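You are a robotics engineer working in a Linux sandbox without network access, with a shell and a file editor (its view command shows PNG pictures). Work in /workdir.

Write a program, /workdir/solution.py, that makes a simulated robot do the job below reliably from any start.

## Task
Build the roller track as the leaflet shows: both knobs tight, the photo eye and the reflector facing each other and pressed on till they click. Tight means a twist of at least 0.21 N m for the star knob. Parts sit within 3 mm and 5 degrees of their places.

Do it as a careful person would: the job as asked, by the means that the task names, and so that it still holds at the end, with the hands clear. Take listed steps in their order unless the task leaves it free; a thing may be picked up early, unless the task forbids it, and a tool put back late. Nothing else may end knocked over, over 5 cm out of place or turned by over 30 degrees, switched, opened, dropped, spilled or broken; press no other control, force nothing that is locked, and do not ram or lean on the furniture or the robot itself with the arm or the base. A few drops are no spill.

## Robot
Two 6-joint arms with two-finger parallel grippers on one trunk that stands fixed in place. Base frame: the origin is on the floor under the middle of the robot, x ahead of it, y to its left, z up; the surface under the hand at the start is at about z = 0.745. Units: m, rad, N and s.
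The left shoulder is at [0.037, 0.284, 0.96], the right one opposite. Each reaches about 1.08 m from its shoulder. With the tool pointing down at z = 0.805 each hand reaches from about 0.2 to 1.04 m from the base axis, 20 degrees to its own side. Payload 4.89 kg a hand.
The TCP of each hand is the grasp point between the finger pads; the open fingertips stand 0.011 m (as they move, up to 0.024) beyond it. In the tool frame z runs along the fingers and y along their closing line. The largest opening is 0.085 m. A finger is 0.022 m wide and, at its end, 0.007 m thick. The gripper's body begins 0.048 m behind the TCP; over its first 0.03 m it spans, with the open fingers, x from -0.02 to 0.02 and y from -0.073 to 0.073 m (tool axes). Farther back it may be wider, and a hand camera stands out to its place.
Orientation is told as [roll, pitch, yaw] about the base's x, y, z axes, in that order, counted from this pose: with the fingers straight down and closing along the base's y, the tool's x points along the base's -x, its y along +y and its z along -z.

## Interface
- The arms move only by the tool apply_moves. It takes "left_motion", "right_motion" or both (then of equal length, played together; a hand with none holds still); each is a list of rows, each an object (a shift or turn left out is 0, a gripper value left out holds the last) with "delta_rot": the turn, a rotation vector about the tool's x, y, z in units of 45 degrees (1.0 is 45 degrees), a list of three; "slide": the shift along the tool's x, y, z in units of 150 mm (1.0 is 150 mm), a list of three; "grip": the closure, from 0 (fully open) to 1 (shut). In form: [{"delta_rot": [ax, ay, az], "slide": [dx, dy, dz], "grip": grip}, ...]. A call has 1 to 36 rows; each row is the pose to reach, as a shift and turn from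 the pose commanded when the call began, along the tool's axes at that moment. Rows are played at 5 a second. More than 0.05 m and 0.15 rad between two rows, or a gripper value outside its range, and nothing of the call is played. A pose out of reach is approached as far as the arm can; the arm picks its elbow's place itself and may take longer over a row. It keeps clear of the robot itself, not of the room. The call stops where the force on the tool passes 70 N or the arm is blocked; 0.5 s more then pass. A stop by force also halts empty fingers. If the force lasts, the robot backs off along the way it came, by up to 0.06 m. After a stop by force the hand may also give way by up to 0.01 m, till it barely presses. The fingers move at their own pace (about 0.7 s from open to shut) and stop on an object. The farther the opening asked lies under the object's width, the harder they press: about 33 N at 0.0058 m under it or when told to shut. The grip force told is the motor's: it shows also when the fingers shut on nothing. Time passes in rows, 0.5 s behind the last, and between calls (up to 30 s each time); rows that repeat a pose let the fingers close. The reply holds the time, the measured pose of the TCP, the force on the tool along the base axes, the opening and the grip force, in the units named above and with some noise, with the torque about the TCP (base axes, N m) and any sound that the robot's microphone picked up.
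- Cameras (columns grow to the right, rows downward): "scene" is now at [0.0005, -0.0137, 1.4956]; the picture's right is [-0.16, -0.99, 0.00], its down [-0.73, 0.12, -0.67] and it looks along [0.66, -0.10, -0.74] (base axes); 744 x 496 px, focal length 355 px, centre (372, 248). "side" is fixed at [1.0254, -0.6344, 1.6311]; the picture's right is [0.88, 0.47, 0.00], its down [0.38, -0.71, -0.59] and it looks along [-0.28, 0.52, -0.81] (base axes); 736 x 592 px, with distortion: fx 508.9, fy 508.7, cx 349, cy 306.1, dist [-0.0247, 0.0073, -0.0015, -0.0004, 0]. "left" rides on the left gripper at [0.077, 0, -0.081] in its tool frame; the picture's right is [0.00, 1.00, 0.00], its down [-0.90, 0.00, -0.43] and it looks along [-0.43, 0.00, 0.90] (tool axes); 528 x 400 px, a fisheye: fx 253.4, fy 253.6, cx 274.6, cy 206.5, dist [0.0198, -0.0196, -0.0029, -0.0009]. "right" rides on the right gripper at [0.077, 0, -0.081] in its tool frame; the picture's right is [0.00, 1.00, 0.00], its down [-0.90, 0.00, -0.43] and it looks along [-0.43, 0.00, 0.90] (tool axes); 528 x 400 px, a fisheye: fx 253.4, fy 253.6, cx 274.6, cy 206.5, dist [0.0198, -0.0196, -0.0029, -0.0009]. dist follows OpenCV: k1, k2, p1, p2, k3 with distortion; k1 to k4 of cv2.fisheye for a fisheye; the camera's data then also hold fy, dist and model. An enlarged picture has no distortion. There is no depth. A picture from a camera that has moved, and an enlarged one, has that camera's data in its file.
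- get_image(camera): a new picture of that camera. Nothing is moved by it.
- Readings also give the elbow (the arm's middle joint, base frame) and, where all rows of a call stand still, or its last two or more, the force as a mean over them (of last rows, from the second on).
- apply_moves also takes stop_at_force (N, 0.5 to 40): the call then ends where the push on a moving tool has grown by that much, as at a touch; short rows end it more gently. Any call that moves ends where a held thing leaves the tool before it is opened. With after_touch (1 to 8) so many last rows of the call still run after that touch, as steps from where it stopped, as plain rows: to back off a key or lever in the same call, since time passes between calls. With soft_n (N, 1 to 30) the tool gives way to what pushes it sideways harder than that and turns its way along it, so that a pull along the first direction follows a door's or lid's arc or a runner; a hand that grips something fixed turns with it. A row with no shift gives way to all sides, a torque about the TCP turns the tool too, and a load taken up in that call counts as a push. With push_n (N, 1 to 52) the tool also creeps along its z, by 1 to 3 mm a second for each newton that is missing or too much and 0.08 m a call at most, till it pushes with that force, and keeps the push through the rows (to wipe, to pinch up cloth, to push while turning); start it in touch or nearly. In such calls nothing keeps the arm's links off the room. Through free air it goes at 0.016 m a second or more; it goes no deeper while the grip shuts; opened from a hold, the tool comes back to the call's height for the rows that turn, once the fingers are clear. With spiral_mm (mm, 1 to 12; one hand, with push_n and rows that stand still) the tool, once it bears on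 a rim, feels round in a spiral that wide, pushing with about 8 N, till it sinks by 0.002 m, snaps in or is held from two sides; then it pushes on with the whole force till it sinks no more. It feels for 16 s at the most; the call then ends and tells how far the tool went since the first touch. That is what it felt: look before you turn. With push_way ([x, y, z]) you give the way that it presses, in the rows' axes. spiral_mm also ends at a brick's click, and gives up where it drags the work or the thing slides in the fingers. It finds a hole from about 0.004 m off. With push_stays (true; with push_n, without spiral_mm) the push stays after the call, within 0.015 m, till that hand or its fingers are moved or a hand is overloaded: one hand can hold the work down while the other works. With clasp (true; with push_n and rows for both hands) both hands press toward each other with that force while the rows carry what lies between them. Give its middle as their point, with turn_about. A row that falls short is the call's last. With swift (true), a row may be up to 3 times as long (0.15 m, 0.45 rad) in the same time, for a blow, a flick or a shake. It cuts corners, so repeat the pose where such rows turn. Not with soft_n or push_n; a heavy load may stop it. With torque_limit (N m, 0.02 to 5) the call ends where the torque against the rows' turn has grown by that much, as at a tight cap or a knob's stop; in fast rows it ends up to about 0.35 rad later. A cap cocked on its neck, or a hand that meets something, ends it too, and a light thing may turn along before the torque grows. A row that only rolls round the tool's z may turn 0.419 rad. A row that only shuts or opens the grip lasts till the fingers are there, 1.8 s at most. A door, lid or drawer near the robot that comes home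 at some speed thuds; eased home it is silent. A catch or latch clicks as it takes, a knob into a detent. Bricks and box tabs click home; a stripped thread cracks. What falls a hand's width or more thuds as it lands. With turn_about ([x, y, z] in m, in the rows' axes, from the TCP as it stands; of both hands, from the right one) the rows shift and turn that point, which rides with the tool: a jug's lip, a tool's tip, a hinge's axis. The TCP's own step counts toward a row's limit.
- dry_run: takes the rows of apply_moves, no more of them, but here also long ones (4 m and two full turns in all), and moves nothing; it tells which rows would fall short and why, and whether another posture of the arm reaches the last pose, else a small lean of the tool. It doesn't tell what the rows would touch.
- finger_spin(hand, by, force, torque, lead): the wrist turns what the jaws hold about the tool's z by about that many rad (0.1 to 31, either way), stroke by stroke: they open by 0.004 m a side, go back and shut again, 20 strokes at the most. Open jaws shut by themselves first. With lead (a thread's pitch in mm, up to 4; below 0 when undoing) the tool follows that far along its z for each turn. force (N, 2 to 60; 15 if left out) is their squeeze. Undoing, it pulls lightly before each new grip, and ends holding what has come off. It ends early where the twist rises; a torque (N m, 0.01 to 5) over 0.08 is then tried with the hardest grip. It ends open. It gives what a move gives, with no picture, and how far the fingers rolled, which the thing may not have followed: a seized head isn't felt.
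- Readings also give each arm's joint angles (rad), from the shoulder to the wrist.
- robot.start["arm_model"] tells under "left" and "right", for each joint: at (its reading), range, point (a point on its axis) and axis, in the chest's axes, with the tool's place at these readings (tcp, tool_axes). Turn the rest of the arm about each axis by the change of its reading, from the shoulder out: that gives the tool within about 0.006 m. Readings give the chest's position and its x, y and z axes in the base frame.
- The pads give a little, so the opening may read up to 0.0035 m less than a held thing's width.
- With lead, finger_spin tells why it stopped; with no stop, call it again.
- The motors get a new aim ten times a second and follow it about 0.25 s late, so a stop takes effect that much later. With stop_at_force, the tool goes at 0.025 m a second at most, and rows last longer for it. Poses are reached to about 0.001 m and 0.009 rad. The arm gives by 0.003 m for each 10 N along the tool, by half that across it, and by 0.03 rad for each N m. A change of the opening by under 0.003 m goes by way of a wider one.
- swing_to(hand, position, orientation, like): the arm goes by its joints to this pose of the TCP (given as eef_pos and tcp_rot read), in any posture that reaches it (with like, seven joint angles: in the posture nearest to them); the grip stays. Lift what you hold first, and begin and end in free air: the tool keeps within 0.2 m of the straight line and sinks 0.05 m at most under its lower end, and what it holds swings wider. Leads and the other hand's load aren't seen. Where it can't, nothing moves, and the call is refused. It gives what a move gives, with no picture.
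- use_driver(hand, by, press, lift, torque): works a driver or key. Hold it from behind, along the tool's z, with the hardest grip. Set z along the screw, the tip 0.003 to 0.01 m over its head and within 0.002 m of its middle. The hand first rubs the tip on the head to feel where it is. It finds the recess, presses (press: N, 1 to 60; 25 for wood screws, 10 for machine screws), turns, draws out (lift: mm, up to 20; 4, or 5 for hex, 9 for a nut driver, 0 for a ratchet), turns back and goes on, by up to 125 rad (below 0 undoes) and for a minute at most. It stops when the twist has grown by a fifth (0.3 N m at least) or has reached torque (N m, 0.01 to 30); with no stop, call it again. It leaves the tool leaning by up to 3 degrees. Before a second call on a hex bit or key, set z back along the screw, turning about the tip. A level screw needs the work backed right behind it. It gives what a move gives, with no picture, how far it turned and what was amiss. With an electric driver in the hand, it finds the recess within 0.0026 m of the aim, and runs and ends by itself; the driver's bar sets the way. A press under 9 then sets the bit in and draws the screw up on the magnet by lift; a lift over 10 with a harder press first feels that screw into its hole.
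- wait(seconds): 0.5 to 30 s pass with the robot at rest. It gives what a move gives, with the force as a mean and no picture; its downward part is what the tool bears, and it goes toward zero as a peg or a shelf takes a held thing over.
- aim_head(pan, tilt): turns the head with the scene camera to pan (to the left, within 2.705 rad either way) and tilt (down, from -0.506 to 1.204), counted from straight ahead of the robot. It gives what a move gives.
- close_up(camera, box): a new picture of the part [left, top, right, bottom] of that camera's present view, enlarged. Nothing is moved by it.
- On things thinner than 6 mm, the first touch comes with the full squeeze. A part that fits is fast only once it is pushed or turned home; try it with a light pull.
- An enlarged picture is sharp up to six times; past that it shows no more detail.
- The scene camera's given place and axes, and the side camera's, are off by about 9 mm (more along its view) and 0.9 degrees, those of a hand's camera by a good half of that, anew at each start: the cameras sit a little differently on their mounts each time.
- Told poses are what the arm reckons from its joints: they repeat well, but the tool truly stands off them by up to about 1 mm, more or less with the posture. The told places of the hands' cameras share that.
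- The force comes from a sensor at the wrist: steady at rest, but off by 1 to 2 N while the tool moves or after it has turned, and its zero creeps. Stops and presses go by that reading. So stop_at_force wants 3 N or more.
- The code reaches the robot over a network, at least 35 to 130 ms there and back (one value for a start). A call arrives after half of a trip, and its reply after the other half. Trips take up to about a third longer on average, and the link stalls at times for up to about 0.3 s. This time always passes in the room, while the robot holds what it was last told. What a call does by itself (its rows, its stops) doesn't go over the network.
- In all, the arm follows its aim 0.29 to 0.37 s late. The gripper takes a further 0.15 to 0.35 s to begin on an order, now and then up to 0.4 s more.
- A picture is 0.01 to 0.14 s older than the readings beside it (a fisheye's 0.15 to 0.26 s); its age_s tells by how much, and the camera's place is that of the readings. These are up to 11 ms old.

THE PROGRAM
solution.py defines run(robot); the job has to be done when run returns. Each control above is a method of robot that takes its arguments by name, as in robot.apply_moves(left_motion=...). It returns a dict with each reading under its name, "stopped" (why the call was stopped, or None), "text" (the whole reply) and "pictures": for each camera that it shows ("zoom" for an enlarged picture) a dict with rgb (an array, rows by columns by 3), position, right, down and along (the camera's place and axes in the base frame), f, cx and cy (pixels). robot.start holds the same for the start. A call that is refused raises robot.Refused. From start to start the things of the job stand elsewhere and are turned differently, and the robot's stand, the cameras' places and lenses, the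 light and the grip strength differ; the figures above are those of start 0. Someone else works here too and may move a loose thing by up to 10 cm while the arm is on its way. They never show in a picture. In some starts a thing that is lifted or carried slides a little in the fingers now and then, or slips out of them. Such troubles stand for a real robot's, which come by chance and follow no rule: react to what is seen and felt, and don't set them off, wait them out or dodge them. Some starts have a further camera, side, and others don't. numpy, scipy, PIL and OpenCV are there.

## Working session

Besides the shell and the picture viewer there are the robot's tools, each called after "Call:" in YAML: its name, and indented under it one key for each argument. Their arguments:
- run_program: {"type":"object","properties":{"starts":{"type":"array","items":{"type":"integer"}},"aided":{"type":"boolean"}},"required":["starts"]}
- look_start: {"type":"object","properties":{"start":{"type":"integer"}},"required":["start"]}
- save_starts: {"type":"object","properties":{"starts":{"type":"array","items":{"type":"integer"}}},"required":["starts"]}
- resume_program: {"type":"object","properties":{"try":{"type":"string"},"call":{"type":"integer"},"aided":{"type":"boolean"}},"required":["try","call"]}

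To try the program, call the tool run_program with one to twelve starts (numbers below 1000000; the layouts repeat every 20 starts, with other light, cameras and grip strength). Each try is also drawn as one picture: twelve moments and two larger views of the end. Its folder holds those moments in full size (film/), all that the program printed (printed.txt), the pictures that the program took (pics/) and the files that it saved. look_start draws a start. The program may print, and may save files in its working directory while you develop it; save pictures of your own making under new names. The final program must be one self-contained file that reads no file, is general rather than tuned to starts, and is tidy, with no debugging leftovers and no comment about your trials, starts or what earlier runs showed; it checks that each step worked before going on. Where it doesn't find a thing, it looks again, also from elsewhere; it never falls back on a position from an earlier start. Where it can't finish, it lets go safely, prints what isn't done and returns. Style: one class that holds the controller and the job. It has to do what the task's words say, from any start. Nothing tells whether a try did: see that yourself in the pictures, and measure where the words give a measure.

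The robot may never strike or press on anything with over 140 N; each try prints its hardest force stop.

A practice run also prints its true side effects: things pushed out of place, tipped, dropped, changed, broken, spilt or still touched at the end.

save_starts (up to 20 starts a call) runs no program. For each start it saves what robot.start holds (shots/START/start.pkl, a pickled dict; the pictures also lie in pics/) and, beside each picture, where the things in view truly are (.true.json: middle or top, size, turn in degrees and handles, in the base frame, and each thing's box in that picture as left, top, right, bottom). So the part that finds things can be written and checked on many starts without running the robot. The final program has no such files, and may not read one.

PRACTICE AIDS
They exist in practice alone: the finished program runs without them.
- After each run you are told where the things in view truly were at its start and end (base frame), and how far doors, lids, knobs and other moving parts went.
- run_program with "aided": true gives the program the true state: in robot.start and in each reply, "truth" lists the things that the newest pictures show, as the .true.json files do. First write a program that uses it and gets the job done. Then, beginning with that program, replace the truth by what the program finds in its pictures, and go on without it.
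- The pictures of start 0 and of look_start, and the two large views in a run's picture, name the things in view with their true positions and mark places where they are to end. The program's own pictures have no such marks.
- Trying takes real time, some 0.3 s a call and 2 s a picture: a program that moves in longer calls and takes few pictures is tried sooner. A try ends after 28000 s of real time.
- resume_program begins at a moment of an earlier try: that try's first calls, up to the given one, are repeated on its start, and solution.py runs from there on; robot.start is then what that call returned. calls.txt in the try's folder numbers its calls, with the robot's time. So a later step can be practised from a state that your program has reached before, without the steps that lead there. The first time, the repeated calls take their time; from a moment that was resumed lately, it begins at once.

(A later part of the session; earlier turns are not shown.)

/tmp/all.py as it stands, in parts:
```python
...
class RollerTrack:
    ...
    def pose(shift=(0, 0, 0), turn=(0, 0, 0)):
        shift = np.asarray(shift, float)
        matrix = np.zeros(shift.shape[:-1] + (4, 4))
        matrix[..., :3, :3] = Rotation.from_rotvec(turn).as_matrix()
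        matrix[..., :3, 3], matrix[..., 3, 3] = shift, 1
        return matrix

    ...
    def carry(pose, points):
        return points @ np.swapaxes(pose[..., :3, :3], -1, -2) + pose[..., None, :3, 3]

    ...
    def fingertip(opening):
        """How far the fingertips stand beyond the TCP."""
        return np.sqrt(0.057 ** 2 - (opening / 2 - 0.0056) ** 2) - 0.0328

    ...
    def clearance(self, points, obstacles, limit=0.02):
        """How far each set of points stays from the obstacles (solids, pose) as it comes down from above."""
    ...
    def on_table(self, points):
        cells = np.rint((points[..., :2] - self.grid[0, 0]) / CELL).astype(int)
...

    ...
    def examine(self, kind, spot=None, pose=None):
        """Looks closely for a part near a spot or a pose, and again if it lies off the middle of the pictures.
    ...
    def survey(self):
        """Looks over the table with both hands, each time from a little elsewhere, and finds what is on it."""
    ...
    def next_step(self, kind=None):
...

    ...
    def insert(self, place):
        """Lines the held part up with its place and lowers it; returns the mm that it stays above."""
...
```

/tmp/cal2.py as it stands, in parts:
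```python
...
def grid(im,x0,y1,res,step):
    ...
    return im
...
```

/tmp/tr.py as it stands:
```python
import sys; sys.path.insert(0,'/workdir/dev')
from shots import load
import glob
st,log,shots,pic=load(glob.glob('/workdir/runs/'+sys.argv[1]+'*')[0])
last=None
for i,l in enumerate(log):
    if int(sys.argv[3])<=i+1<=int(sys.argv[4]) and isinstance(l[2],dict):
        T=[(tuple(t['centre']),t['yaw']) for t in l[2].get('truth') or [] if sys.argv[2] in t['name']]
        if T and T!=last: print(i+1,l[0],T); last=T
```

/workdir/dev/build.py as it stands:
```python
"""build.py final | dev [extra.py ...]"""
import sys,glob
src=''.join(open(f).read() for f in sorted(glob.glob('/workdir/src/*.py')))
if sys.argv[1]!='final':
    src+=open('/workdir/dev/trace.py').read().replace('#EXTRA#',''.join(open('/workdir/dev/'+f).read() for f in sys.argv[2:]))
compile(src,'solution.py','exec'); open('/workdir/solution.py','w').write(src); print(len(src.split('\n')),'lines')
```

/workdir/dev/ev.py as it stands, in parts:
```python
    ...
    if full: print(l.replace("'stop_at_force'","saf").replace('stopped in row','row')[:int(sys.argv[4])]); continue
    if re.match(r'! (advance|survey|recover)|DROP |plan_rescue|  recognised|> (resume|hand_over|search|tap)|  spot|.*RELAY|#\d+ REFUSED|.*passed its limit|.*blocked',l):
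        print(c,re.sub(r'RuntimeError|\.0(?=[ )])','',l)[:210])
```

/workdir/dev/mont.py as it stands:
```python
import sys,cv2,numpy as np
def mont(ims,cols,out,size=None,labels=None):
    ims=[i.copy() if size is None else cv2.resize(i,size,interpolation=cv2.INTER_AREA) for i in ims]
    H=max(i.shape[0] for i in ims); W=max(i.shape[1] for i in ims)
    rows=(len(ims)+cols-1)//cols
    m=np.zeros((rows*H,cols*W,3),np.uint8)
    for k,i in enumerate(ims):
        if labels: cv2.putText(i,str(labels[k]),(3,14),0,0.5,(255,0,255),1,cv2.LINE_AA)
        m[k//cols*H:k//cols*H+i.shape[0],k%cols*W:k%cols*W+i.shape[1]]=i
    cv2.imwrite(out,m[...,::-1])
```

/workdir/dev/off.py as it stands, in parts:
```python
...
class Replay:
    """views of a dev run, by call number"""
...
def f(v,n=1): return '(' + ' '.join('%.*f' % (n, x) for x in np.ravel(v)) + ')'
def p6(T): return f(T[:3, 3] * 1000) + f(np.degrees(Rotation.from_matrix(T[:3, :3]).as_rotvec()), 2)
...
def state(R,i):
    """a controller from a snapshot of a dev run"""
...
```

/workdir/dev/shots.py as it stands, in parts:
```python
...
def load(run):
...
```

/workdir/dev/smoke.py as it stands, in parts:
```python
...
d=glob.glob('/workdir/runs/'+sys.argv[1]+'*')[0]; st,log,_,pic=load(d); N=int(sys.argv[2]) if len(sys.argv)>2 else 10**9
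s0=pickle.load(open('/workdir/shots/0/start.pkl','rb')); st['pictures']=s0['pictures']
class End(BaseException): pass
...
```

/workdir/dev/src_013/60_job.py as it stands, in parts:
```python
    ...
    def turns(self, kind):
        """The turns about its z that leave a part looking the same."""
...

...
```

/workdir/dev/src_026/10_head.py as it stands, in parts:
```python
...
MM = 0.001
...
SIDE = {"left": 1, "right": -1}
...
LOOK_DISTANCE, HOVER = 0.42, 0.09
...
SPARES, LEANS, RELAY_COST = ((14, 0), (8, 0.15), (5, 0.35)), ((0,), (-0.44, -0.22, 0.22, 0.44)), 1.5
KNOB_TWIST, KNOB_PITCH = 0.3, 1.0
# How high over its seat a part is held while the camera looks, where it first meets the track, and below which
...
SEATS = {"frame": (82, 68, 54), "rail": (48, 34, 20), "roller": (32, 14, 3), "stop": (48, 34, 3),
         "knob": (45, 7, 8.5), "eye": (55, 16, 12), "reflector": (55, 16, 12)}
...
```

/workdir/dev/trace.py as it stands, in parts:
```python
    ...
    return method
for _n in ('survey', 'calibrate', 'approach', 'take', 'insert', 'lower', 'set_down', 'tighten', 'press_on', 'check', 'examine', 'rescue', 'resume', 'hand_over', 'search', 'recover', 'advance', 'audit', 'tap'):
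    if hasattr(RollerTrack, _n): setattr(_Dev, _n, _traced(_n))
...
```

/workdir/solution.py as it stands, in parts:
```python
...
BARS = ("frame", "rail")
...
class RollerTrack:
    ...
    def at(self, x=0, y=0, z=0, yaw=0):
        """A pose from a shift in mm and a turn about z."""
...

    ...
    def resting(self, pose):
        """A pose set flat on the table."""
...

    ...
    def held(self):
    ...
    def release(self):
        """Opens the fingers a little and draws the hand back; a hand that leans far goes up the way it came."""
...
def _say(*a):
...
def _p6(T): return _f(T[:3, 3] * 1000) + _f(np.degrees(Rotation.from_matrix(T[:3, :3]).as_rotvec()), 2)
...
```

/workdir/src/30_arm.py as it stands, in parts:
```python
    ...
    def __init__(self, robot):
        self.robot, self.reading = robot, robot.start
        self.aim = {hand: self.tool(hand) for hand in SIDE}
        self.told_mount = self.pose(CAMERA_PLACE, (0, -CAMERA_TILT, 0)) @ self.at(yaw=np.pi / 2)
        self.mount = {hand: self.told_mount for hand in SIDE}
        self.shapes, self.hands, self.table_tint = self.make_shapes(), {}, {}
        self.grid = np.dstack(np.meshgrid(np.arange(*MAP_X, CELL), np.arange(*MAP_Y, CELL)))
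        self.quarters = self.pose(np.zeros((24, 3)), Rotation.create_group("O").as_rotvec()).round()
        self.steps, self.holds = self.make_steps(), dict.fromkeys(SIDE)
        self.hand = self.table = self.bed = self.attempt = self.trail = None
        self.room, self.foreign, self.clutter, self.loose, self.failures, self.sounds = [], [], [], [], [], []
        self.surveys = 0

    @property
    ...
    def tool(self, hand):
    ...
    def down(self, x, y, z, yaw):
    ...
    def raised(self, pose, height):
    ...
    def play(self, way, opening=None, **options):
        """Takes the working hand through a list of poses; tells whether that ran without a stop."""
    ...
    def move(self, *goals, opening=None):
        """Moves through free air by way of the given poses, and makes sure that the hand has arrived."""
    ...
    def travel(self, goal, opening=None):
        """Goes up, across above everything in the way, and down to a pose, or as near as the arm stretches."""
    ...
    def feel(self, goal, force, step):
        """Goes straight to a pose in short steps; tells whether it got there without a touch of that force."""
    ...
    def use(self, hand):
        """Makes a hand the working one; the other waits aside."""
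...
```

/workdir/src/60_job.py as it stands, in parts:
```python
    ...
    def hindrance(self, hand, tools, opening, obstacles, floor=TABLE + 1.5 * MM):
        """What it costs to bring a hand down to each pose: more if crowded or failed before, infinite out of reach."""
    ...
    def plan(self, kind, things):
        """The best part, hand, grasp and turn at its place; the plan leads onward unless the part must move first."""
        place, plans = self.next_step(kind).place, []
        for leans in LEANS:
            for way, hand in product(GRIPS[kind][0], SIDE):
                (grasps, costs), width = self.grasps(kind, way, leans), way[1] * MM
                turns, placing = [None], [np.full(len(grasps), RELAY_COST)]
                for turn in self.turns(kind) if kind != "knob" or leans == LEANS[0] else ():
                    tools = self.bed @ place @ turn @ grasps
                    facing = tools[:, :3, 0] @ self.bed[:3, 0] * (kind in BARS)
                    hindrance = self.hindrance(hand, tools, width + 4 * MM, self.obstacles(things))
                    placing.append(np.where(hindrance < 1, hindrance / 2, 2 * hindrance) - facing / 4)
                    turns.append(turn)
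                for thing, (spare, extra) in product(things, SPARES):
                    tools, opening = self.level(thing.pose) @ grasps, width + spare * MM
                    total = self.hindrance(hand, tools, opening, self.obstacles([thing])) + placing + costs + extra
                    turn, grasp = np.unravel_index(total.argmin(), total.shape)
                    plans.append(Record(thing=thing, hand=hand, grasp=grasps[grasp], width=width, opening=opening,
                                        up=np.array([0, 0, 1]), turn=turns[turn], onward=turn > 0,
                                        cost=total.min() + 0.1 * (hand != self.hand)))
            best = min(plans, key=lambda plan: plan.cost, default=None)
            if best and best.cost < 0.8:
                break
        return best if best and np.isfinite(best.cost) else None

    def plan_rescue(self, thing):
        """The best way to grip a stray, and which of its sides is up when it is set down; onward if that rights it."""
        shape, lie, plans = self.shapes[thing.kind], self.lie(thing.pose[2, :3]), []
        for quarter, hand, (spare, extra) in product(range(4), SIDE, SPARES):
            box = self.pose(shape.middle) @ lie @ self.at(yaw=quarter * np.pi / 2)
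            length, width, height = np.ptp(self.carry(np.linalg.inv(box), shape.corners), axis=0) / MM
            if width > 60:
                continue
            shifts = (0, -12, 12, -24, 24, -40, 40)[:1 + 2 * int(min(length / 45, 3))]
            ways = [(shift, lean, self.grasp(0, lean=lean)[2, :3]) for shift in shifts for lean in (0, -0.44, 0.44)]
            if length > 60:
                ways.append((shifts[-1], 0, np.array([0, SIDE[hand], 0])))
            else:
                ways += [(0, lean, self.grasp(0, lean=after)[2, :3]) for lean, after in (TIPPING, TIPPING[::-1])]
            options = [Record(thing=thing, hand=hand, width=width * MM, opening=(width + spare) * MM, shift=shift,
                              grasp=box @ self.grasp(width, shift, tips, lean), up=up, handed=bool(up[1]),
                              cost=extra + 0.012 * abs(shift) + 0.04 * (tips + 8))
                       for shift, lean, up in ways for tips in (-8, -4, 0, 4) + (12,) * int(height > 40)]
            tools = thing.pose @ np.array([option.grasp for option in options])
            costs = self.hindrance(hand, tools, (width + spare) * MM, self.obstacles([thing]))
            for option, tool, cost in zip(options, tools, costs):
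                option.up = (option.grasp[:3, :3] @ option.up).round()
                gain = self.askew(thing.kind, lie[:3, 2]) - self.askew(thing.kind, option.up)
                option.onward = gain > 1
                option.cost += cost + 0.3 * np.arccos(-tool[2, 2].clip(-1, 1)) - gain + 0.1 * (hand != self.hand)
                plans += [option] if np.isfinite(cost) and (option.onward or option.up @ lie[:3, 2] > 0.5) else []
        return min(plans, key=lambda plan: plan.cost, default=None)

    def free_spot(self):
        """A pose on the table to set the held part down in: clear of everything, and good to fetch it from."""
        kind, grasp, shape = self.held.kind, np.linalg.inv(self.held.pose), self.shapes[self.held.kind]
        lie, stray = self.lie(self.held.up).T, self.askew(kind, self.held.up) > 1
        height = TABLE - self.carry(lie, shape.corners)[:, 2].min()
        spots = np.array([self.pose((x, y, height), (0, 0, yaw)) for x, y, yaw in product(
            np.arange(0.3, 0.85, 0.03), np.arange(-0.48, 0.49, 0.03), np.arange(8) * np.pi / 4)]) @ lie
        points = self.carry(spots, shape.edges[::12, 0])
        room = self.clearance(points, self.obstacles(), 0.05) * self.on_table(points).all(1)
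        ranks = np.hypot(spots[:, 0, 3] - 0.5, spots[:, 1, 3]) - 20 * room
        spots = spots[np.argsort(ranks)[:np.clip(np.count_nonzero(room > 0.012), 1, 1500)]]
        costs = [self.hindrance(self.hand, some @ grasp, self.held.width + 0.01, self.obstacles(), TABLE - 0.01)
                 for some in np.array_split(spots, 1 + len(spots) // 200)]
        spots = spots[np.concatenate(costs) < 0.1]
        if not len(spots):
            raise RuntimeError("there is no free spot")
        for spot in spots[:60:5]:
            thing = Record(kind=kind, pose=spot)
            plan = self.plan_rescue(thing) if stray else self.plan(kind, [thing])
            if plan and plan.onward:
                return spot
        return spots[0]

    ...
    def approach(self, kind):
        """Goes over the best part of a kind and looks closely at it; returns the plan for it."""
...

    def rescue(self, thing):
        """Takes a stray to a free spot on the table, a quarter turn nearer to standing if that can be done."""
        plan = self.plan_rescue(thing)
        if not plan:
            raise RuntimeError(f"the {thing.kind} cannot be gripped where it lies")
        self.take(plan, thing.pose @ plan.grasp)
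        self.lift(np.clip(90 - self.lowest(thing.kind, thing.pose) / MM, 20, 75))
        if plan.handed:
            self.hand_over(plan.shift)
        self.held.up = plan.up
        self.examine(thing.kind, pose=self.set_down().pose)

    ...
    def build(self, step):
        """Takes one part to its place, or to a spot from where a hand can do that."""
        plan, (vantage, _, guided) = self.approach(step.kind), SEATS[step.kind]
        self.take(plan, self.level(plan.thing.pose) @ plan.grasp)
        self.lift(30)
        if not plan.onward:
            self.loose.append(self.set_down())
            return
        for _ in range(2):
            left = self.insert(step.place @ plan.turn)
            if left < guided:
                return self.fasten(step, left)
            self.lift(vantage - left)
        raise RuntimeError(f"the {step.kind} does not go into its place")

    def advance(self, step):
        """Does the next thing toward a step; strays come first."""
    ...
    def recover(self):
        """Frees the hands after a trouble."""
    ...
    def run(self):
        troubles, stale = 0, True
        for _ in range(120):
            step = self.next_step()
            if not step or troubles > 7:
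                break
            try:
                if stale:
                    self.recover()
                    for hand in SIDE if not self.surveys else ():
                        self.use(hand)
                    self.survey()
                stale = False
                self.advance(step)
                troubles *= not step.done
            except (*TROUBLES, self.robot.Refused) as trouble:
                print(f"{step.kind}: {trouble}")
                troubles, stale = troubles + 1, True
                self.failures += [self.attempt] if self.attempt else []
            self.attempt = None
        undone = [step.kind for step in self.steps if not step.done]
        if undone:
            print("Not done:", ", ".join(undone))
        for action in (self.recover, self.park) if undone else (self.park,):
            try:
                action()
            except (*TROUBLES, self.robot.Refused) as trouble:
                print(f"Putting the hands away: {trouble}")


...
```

```bash
cd /workdir; cat dev/x_wrist.py dev/x_knob.py; python3 - <<'E'
p='src/60_job.py'; s=open(p).read()
s=s.replace('''                    total = self.hindrance(hand, tools, opening, self.obstacles([thing])) + placing + costs + extra
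''','''                    picking = self.hindrance(hand, tools, opening, self.obstacles([thing]))
                    total = picking + placing + costs + extra
''')
s=s.replace('''                                        up=np.array([0, 0, 1]), turn=turns[turn], onward=turn > 0,
                                        cost=total.min() + 0.1 * (hand != self.hand)))''','''                                        turn=turns[turn], onward=turn > 0, cramped=picking[grasp] > CRAMPED,
                                        cost=total.min() + 0.1 * (hand != self.hand)))''')
s=s.replace('''                option.onward = gain > 1
''','''                option.onward, option.cramped = gain > 1, cost > CRAMPED
''')
s=s.replace('''    def free_spot(self):''','''    def plan_slide(self, thing):
        """The hand, and its poses with the fingertips on a part's top, that slide the part to where it has most room."""
        shape, obstacles, plans = self.shapes[thing.kind], self.obstacles([thing]), []
        points, angles = self.carry(thing.pose, shape.edges[::7, 0]), np.arange(16) * np.pi / 8
        lengths = np.repeat((0.02,) if thing.kind == "roller" else (0.02, 0.04, 0.08, 0.16), 16)
        shifts = lengths[:, None] * np.resize(np.c_[np.cos(angles), np.sin(angles), 0 * angles], (len(lengths), 3))
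        slid = points + (0, 0, 3 * MM) + np.linspace(0, 1, 11)[:, None, None, None] * shifts[:, None]
        gaps = self.clearance(slid[..., None, :], obstacles, 0.025)
        room = gaps.mean(2) + gaps.min(2) + 0.1 * self.on_table(slid).mean(2)
        gains = room[-1] - room[0] - 0.05 * lengths
        free = (gains > 0) & (gaps.min(axis=(0, 2)) > min(gaps[0].min(), 0) - MM)
        top = *self.carry(thing.pose, shape.middle)[0, :2], points[:, 2].max() + self.fingertip(0)
        starts = np.array([self.down(*top, yaw) for yaw in angles])
        for hand, k in product(SIDE, np.flatnonzero(free)):
            ends = self.pose(shifts[k]) @ starts
            costs = sum(self.hindrance(hand, tools, 0, obstacles) for tools in (starts, ends))
            costs -= gains[k] / 0.02 + 0.1 * np.abs(starts[:, :3, 0] @ shifts[k]) / lengths[k]
            plans.append(Record(hand=hand, start=starts[costs.argmin()], end=ends[costs.argmin()], cost=costs.min()))
        return min((plan for plan in plans if plan.cost < 1), key=lambda plan: plan.cost, default=None)

    def free_spot(self):''')
s=s.replace('''    def rescue(self, thing):
        """Takes a stray to a free spot on the table, a quarter turn nearer to standing if that can be done."""
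        plan = self.plan_rescue(thing)
        if not plan:
''','''    def slide_clear(self, thing):
        """Slides a hemmed-in part away from its neighbours, under the shut fingers; tells whether that was tried."""
        plan = self.plan_slide(thing) if self.slides < 2 else None
        if not plan:
            return False
        self.use(plan.hand)
        self.attempt, self.slides, thing.sure = (plan.hand, plan.start), self.slides + 1, False
        self.travel(self.raised(plan.start, HOVER), 0)
        if not self.feel(self.raised(plan.start, 0.01), 8, 4 * MM):
            raise RuntimeError("the fingers met something")
        if not self.feel(self.raised(plan.start, -0.012), 5, 1.5 * MM):
            pressed = self.tool(self.hand)[2, 3] - 3.5 * MM - plan.start[2, 3]
            self.play([self.raised(plan.start, pressed)] * 2)
            self.feel(self.raised(plan.end, pressed), 20, 4 * MM)
        self.move(self.raised(self.aim[self.hand], HOVER))
        self.loose = [other for other in self.loose if other is not thing]
        self.examine(thing.kind, pose=plan.end @ np.linalg.inv(plan.start) @ thing.pose)
        return True

    def rescue(self, thing):
        """Takes a stray to a free spot on the table, a quarter turn nearer to standing if that can be done."""
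        plan = self.plan_rescue(thing)
        if (not plan or plan.cramped) and self.slide_clear(thing):
            return
        if not plan:
''')
s=s.replace('''        plan, (vantage, _, guided) = self.approach(step.kind), SEATS[step.kind]
''','''        plan, (vantage, _, guided) = self.approach(step.kind), SEATS[step.kind]
        if plan.cramped and self.slide_clear(plan.thing):
            return
''')
s=s.replace('''                troubles *= not step.done
''','''                if step.done:
                    troubles = self.slides = 0
''')
open(p,'w').write(s)
p='src/30_arm.py'; s=open(p).read()
s=s.replace("        self.surveys = 0\n","        self.surveys = self.slides = 0\n")
open(p,'w').write(s)
p='src/10_head.py'; s=open(p).read()
s=s.replace("KNOB_TWIST, KNOB_PITCH","# The hindrance at which a part is slid clear of its neighbours before it is gripped.\nCRAMPED = 1.5\nKNOB_TWIST, KNOB_PITCH",1)
open(p,'w').write(s)
E
grep -n "\.up\b" src/*.py; grep -n "opening or" src/*.py
```

```text
class _Exp(_Dev):
    def run(s):
        r = s.reading
        print({k: r[k] for k in r if k.startswith('right') or k == 'stopped'}); print(r['text'][-400:])
        tool = s.tool('right')
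        print('wrist', [_f(x * 1000) for x in s.wrist('right', tool)[:3]])
        s.hand = 'left'
        s.move(s.down(0.45, 0.45, 1.1, -1.57))
        for yaw, x in ((-1.57, 0.33), (-1.2, 0.2)):
            s.move(s.pose((x, 0.33, 0.93), (0, 0, yaw)) @ s.pose(turn=(0, -0.0, 0)) @ s.at(yaw=np.pi) @ s.pose(turn=(0, 0.0, 0)) @ DOWN if 0 else s.pose((x, 0.3, 0.9), (0, 0, yaw)) @ s.pose(turn=(0, -0.95, 0)) @ DOWN)
            s.robot.get_image(camera='left')
            s.robot.close_up(camera='left', box=[150, 60, 400, 310])
        s.hand = 'right'
        s.move(s.raised(s.aim['right'], 0.05))
        print('after', s.reading['right_eef_pos'], s.reading['stopped'])
_MAIN = _Exp
class _Exp(_Dev):
    def run(s):
        s.hand = 'right'
        s.feel(s.raised(s.aim['right'], -0.012), 5, 1.5 * MM)
        print('fast', s.tighten(6)); s.release()
_MAIN = _Exp
src/60_job.py:94:                option.up = (option.grasp[:3, :3] @ option.up).round()
src/60_job.py:95:                gain = self.askew(thing.kind, lie[:3, 2]) - self.askew(thing.kind, option.up)
src/60_job.py:98:                plans += [option] if np.isfinite(cost) and (option.onward or option.up @ lie[:3, 2] > 0.5) else []
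src/60_job.py:124:        lie, stray = self.lie(self.held.up).T, self.askew(kind, self.held.up) > 1
src/60_job.py:257:        self.held.up = plan.up
src/30_arm.py:143:        points = self.hand_points(opening or self.reading[self.hand + "_opening"])[::3]
```

```bash
cd /workdir; cat > /tmp/r5.py <<'E'
import sys; sys.path.insert(0,'/workdir/dev')
from off import *
for d in sorted(sum([glob.glob('/workdir/runs/'+p+'*') for p in sys.argv[1:]],[])):
    if not os.path.exists(d+'/states.pkl'): continue
    R=Replay(os.path.basename(d)); R.states=pickle.load(open(R.dir+'/states.pkl','rb'))
    for i,st in enumerate(R.states):
        if st[0]!='advance': continue
        t,tag,call,a,truth=state(R,i); step=t.next_step()
        strays=[x for x in t.loose if x.stray]
        if strays: th=strays[0]; p=t.plan_rescue(th)
        else:
            p=t.plan(step.kind,[x for x in t.loose if x.kind==step.kind])
            if not p: continue
            th=p.thing
        if not p or p.cramped:
            c0=time.process_time(); q=t.plan_slide(th)
            print(os.path.basename(d),i,call,th.kind,'stray' if strays else 'standing',p6(th.pose),p and '%.2f'%p.cost,'->',q and (q.hand,p6(q.start),f((q.end-q.start)[:2,3]*1000),'%.2f'%q.cost),'cpu %.1f'%(time.process_time()-c0),flush=True)
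E
(OMP_NUM_THREADS=1 timeout 570 python3 /tmp/r5.py 027 025 > /tmp/o1.txt 2>&1 &  OMP_NUM_THREADS=1 timeout 570 python3 /tmp/r5.py 026 020 > /tmp/o2.txt 2>&1; wait); cat /tmp/o1.txt /tmp/o2.txt | cut -c1-230
```

```text
025_start99 53 378 eye stray (566.5 140.3 792.1)(112.20 -139.86 -0.65) 7.52 -> ('right', '(565.8 137.7 816.2)(0.00 180.00 0.00)', '(-147.8 61.2)', '-1.42') cpu 2.8
025_start99 57 416 eye stray (567.1 140.1 792.0)(111.96 -140.28 0.05) 7.53 -> ('right', '(566.4 137.5 816.1)(0.00 180.00 0.00)', '(-147.8 61.2)', '-1.39') cpu 2.6
025_start99 61 457 eye stray (567.5 140.2 792.1)(111.57 -140.25 0.19) 7.58 -> ('right', '(566.7 137.5 816.2)(0.00 180.00 0.00)', '(-147.8 61.2)', '-1.43') cpu 2.9
025_start99 65 492 eye stray (567.4 140.1 791.8)(112.07 -140.64 -0.37) 7.68 -> ('right', '(566.7 137.6 815.8)(0.00 180.00 0.00)', '(-147.8 61.2)', '-1.40') cpu 2.8
025_start99 69 530 eye stray (567.4 140.3 792.3)(178.54 -19.80 0.17) 7.68 -> ('right', '(569.9 139.6 816.3)(0.00 180.00 0.00)', '(-147.8 61.2)', '-1.41') cpu 2.2
025_start99 73 570 eye stray (568.5 140.0 791.9)(111.05 -139.92 -0.84) 7.66 -> ('right', '(567.5 137.3 816.1)(0.00 180.00 0.00)', '(-147.8 61.2)', '-1.43') cpu 2.6
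025_start99 77 609 eye stray (568.5 140.0 792.3)(111.86 -140.42 -0.58) 8.14 -> ('right', '(567.7 137.5 816.4)(180.00 -0.00 0.00)', '(-147.8 61.2)', '-1.38') cpu 2.4
027_start121 11 136 frame stray (660.7 -258.3 753.6)(-0.41 -126.47 127.86) 2.47 -> ('right', '(660.6 -275.3 786.1)(127.28 -127.28 -0.00)', '(15.3 37.0)', '-1.62') cpu 1.1
027_start121 16 178 frame stray (660.7 -258.4 753.4)(89.67 -0.23 -0.23) 2.78 -> ('right', '(660.6 -275.4 785.6)(149.66 100.00 0.00)', '(15.3 37.0)', '-1.58') cpu 1.1
027_start121 20 217 frame stray (660.6 -258.3 753.4)(89.70 -0.27 -0.21) 3.21 -> ('right', '(660.5 -275.3 785.6)(166.30 -68.88 0.00)', '(-28.3 28.3)', '-1.54') cpu 0.9
027_start121 24 253 frame stray (660.5 -267.7 753.8)(89.90 3.52 3.54) 4.13 -> ('right', '(661.8 -284.6 785.8)(127.28 -127.28 -0.00)', '(15.3 37.0)', '-1.62') cpu 1.2
027_start121 30 303 frame stray (662.3 -255.3 753.9)(-1.21 -126.92 126.70) 4.77 -> ('right', '(662.0 -272.3 786.0)(149.66 100.00 0.00)', '(0.0 20.0)', '-1.44') cpu 1.1
027_start121 35 344 frame stray (663.9 -238.4 753.6)(-3.21 -125.53 126.15) 3.88 -> ('right', '(663.1 -255.4 785.9)(166.30 68.88 0.00)', '(28.3 28.3)', '-1.61') cpu 0.8
026_start106 48 375 knob stray (566.1 206.0 779.8)(172.93 48.58 0.50) 1.32 -> ('right', '(566.2 205.9 803.7)(100.00 149.66 0.00)', '(-147.8 61.2)', '-1.26') cpu 2.0
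```

```bash
cd /workdir; sed -i 's/gains = room\[-1\] - room\[0\] - 0.05 \* lengths/gains = room[-1] - room[0] - 0.12 * lengths/' src/60_job.py; python3 - <<'E'
p='/workdir/src/60_job.py'; s=open(p).read()
s=s.replace('''        self.attempt, self.slides, thing.sure = (plan.hand, plan.start), self.slides + 1, False
''','''        self.attempt, self.trail = (plan.hand, plan.start), plan.start[:2, 3]
        self.slides, thing.sure = self.slides + 1, False
''')
open(p,'w').write(s)
E
cat > dev/mkresume.py <<'E'
"""mkresume.py RUN state_index nsteps : dev/x_res.py restores that snapshot and advances so many times"""
import sys,glob,pickle,base64,zlib
S=pickle.load(open(glob.glob('/workdir/runs/'+sys.argv[1]+'*')[0]+'/states.pkl','rb'))[int(sys.argv[2])]
open('/workdir/dev/x_res.py','w').write('''import base64 as _b64, zlib as _z
class _Exp(_Dev):
    def run(s):
        keep, _ = _pk.loads(_z.decompress(_b64.b64decode(%r)))
        s.__dict__.update(keep); s.table = np.unpackbits(s.table)[:s.grid[..., 0].size].reshape(s.grid.shape[:2]) > 0
        if not s.robot.start.get('pictures', {}).get('left'):
            s.robot.start['pictures'] = {h: dict(f=253.4, cx=274.6, cy=206.5, rgb=np.zeros((400, 528, 3))) for h in SIDE}
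        for _ in range(%s):
            step = s.next_step()
            if not step: break
            try: s.advance(step)
            except RuntimeError as e:
                print('trouble', e); s.failures += [s.attempt] if s.attempt else []; s.recover(); s.survey()
        print([st.done for st in s.steps])
_MAIN = _Exp
''' % (base64.b64encode(zlib.compress(S[2])),sys.argv[3]))
print(S[0],S[1])
E
python3 dev/mkresume.py 027_start121 11 3; python3 dev/build.py dev x_res.py; sed -n 130,140p runs/027_start121/calls.txt | cut -c1-100; sed -i "s/'audit', 'tap')/'audit', 'slide_clear')/" dev/trace.py; python3 dev/build.py dev x_res.py
```

```text
advance 136
1591 lines
130 515.7 s close_up
131 521.0 s apply_moves
132 521.0 s close_up
133 526.3 s apply_moves
134 526.4 s close_up
135 531.7 s apply_moves
136 531.7 s close_up
137 560.0 s apply_moves
138 561.7 s apply_moves
139 567.1 s apply_moves
140 569.0 s apply_moves
1591 lines
```

Call:
resume_program:
  try: "027_start121"
  call: 136
  aided: true

```text
start 121: the program ran to its end; ended at 812 s after 61 calls; force stops 0; side effects: none; picture: runs/028_start121/film.png
truly, at the start (base frame, m): track bed middle [0.494, -0.109, 0.788], turned 9.0 degrees; side frame middle [0.69, -0.458, 0.762], turned 165.0 degrees; guide rail middle [0.619, -0.299, 0.754], turned 0.0 degrees; side frame middle [0.668, -0.247, 0.762], turned 0.0 degrees; guide rail middle [0.662, -0.369, 0.754], turned -6.0 degrees; conveyor roller middle [0.628, 0.061, 0.757], turned 37.0 degrees; conveyor roller middle [0.553, 0.451, 0.757], turned 71.0 degrees; conveyor roller middle [0.454, 0.1, 0.757], turned 53.0 degrees; conveyor roller middle [0.441, 0.166, 0.757], turned -81.0 degrees; conveyor roller middle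 [0.813, 0.168, 0.76], turned 9.0 degrees; end stop middle [0.771, -0.058, 0.771], turned -147.0 degrees; star knob middle [0.799, 0.075, 0.753], turned 160.0 degrees; star knob middle [0.738, 0.076, 0.753], turned -42.0 degrees; photo eye middle [0.535, 0.164, 0.76], turned -31.0 degrees; reflector middle [0.957, 0.275, 0.76], turned 127.0 degrees; roller cradle middle [0.686, 0.258, 0.755], turned -90.0 degrees
truly, at the end (base frame, m): track bed middle [0.494, -0.109, 0.788], turned 9.0 degrees; side frame middle [0.69, -0.458, 0.762], turned 165.0 degrees; guide rail middle [0.619, -0.309, 0.754], turned 4.0 degrees; side frame middle [0.503, -0.154, 0.78], turned -170.0 degrees; guide rail middle [0.662, -0.369, 0.754], turned -6.0 degrees; conveyor roller middle [0.628, 0.061, 0.757], turned 37.0 degrees; conveyor roller middle [0.553, 0.451, 0.757], turned 71.0 degrees; conveyor roller middle [0.454, 0.1, 0.757], turned 53.0 degrees; conveyor roller middle [0.441, 0.166, 0.757], turned -81.0 degrees; conveyor roller middle [0.813, 0.168, 0.76], turned 9.0 degrees; end stop middle [0.771, -0.058, 0.771], turned -147.0 degrees; star knob middle [0.799, 0.075, 0.753], turned 160.0 degrees; star knob middle [0.738, 0.076, 0.753], turned -42.0 degrees; photo eye middle [0.535, 0.164, 0.76], turned -31.0 degrees; reflector middle [0.957, 0.275, 0.76], turned 127.0 degrees; fuse box middle [0.561, -0.815, 0.748], turned -88.0 degrees
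[True, False, False, False, False, False, False, False, False, False, False, False, False, False]
```

```bash
cd /workdir; python3 dev/ev.py 028_start121 0 22 210 | grep -v "^    fit"; python3 /tmp/tr.py 028_start121 "side frame" 1 20 | cut -c1-160; ls runs/028_start121/film
```

```text
> advance frame t=532
> rescue frame t=532
plan_rescue frame right (620.6 -274.8 780.8)(0.47 179.92 -0.99) w34 o39 c2.47 up [0. 0. 1.] handed onward
> slide_clear frame t=532
  #1 r   (660.7 -275.3 130.9) F(0.8 -1.4 -2.1) T(0.22 0.08 0.00) o0.0 g27
  #2 r  {saf: 8} (660.4 -275.1 51.2) F(0.0 0.1 0.6) T(-0.01 0.00 0.00) o0.0 g27
  #3 r  {saf: 5} (660.4 -275.5 39.7) F(0.4 0.3 0.0) T(-0.02 0.03 0.01) o0.0 g27 row 11 (right hand): FORCE
  #4 r   (660.4 -275.5 39.7) F(-2.2 -0.3 9.1) T(-0.05 0.11 -0.01) o0.0 g24
  #5 r  {saf: 20} (676.7 -239.9 39.7) F(-2.2 -4.5 9.7) T(-0.10 -0.04 -0.03) o0.0 g23
  #6 r   (675.5 -238.6 126.2) F(-0.1 -0.7 0.0) T(0.09 -0.03 -0.03) o0.0 g28
> examine frame t=553
  #7 r   (719.7 -189.7 325.8) F(-0.9 0.9 2.7) T(-0.17 -0.11 0.00) o85.1 g0
  #8 r   (743.0 -159.8 327.6) F(-1.5 1.4 3.7) T(-0.28 -0.20 0.01) o85.1 g0
  #10 r   (597.1 -170.4 327.9) F(-0.8 1.1 2.1) T(-0.20 -0.11 0.00) o85.1 g0
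  #12 r   (608.3 -317.2 327.9) F(-0.3 0.2 0.3) T(-0.05 -0.04 -0.01) o85.1 g0
  #14 r   (754.2 -305.1 327.9) F(-0.1 -0.3 -0.3) T(0.03 -0.03 -0.02) o85.1 g0
  recognised frame cpu 33 ('(677.8 -223.2 753.3)(-2.37 -125.49 127.08)', 'up', '(-0.00 -1.00 0.01)', 'e0.72 c1.00 m1.31 n2234') TRUE (678.0 -239.0 753.0) yaw -2.0 tilt 90
> advance frame t=582
> rescue frame t=582
plan_rescue frame right (637.2 -238.5 768.5)(3.22 179.87 -1.13) w34 o48 c-1.07 up [0. 0. 1.] handed onward
> take   t=582
  #16 r   (637.2 -238.6 199.8) F(0.1 0.7 2.3) T(-0.13 0.02 0.01) o48.4 g0
  #17 r   (637.5 -238.6 113.1) F(-1.0 0.4 1.9) T(-0.10 -0.14 0.00) o48.4 g0
  #18 r  {saf: 8} (637.5 -238.9 23.4) F(0.1 0.3 -0.7) T(-0.04 0.01 -0.01) o48.4 g0
  #19 r   (637.5 -239.4 23.6) F(0.1 -0.2 -0.2) T(0.08 -0.20 -0.06) o34.0 g34
  #20 r  {saf: 10} (637.5 -238.7 98.4) F(-0.2 0.2 -4.1) T(-0.02 0.13 -0.02) o34.0 g34
> hand_over 40 t=634
  #21 r   (719.2 0.4 294.4) F(0.4 -0.9 -5.9) T(0.03 -0.06 -0.01) o34.0 g34
  #22 r   (719.2 0.4 294.4) F(0.5 -1.2 -5.5) T(0.09 -0.04 -0.01) o34.0 g34
1 apply_moves [((0.69, -0.458, 0.762), 165.0), ((0.661, -0.274, 0.753), 0.0)]
5 apply_moves [((0.69, -0.458, 0.762), 165.0), ((0.678, -0.239, 0.753), -2.0)]
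19 apply_moves [((0.69, -0.458, 0.762), 165.0), ((0.678, -0.242, 0.753), -2.0)]
20 apply_moves [((0.69, -0.458, 0.762), 165.0), ((0.677, -0.241, 0.827), -2.0)]
00_0s.png
01_22s.png
02_55s.png
03_83s.png
04_105s.png
05_167s.png
06_245s.png
07_363s.png
08_439s.png
09_540s.png
10_693s.png
11_812s.png
```

```bash
cd /workdir; cat > dev/x_hug.py <<'E'
class _Exp(_Dev):
    """practice only: lets chosen parts fall right beside a neighbour, to exercise the recovery"""
    def __init__(s, robot):
        super().__init__(robot)
        s.rng = np.random.default_rng(int(abs(robot.start['left_eef_pos'][0] * 1e4 + robot.start['right_eef_pos'][1] * 1e6 + robot.start['pictures']['scene']['position'][0] * 1e7)))
        w = np.array([1.5, 1.5, .4, .4, .4, .4, .4, 1.5, 2, .7, .7, .7, 1, 1])
        s.drops = set(s.rng.choice(14, 3, replace=False, p=w / w.sum()).tolist()); _say('DROPS', s.drops)
    def insert(s, place):
        i = [k for k, st in enumerate(s.steps) if not st.done][0]
        if i in s.drops:
            s.drops.discard(i); kind = s.held.kind; shape = s.shapes[kind]
            half = {'frame': 8, 'rail': 8, 'roller': 12, 'stop': 10, 'knob': 16, 'eye': 11, 'reflector': 11}[kind]
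            near = [(t.pose, 8) for t in s.loose if t.kind in BARS] * 2 + [(s.bed, 65)]
            for _ in range(200):
                pose, other = near[s.rng.integers(len(near))]
                pose = s.resting(pose) @ s.at(s.rng.uniform(-50, 50), s.rng.choice([-1, 1]) * (other + half + s.rng.uniform(1.5, 4)), 12 * (kind == 'roller'), np.pi * s.rng.integers(2))
                pts = s.carry(pose, shape.edges[::5, 0])
                if s.clearance(pts, s.obstacles()) < 0.5 * MM or not s.on_table(pts).all(): continue
                for h in range(2, 60, 2):
                    goal = s.raised(pose, h * MM) @ np.linalg.inv(s.held.pose)
                    if s.hindrance(s.hand, goal[None], s.held.width + 0.008, s.obstacles())[0] < 0.3: break
                else: continue
                _say('DROP', kind, 'hug', other, h, _p6(pose))
                s.travel(s.raised(goal, 0.05)); s.feel(goal, 5, 3 * MM); s.release()
                raise RuntimeError('it slipped out of the fingers (practice)')
        return super().insert(place)
_MAIN = _Exp
E
sed -i "s/DROP |plan_rescue|  recognised|> (resume|hand_over|search|tap)/DROP |plan_rescue|  recognised|> (resume|hand_over|search|slide_clear)/" dev/ev.py; python3 dev/build.py dev x_hug.py; cat > /tmp/r6.py <<'E'
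import sys,pickle; sys.path.insert(0,'/workdir/dev')
import off; from off import *
G={}; exec(open('/workdir/solution.py').read(),G); G['_OUT']=sys.stdout
R=Replay('027_start102'); R.states=pickle.load(open(R.dir+'/states.pkl','rb'))
s0=pickle.load(open('/workdir/shots/0/start.pkl','rb'))
for i,st in enumerate(R.states):
    if st[0]!='insert': continue
    t,tag,call,a,truth=state(R,i)
    class Rb: start=s0; log=[]; truth=None
    e=G['_Exp'].__new__(G['_Exp']); e.__dict__.update(t.__dict__); e.robot=Rb; e.rng=np.random.default_rng(i); e.drops=set(range(14))
    e.travel=lambda *a,**k:None; e.feel=e.travel; e.release=e.travel
    try: e.insert(*a)
    except Exception as x: print('  ',repr(x)[:80])
E
OMP_NUM_THREADS=1 timeout 300 python3 /tmp/r6.py 2>&1 | grep -v "practice" | cut -c1-150
```

```text
1603 lines
DROP frame hug 65 8 (416.9 -43.9 745.0)(0.00 0.00 6.77)
DROP frame hug 8 8 (546.7 -395.8 745.0)(0.00 0.00 -9.77)
DROP roller hug 8 18 (536.0 -352.3 757.0)(0.00 0.00 -9.77)
DROP roller hug 8 18 (558.0 -255.8 757.0)(-0.00 -0.00 -176.85)
DROP roller hug 8 18 (541.7 -210.4 757.0)(0.00 0.00 3.15)
DROP roller hug 8 18 (564.8 -255.1 757.0)(-0.00 -0.00 -176.85)
DROP roller hug 8 18 (569.3 -210.0 757.0)(-0.00 -0.00 -176.80)
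DROP stop hug 65 26 (413.4 -44.9 745.0)(0.00 0.00 7.06)
DROP rail hug 65 50 (441.1 -41.4 745.0)(-0.00 -0.00 -172.97)
DROP rail hug 65 46 (447.5 -40.9 745.0)(0.00 0.00 7.02)
DROP rail hug 65 50 (411.8 108.2 745.0)(-0.00 -0.00 -172.99)
DROP knob hug 65 34 (440.8 -47.6 745.0)(-0.00 -0.00 -173.15)
> insert  t=1073
! insert AttributeError("type object 'Rb' has no attribute 'close_up'")
   AttributeError("type object 'Rb' has no attribute 'close_up'")
> insert  t=1277
! insert AttributeError("type object 'Rb' has no attribute 'close_up'")
   AttributeError("type object 'Rb' has no attribute 'close_up'")
> insert  t=1323
! insert AttributeError("type object 'Rb' has no attribute 'close_up'")
   AttributeError("type object 'Rb' has no attribute 'close_up'")
```

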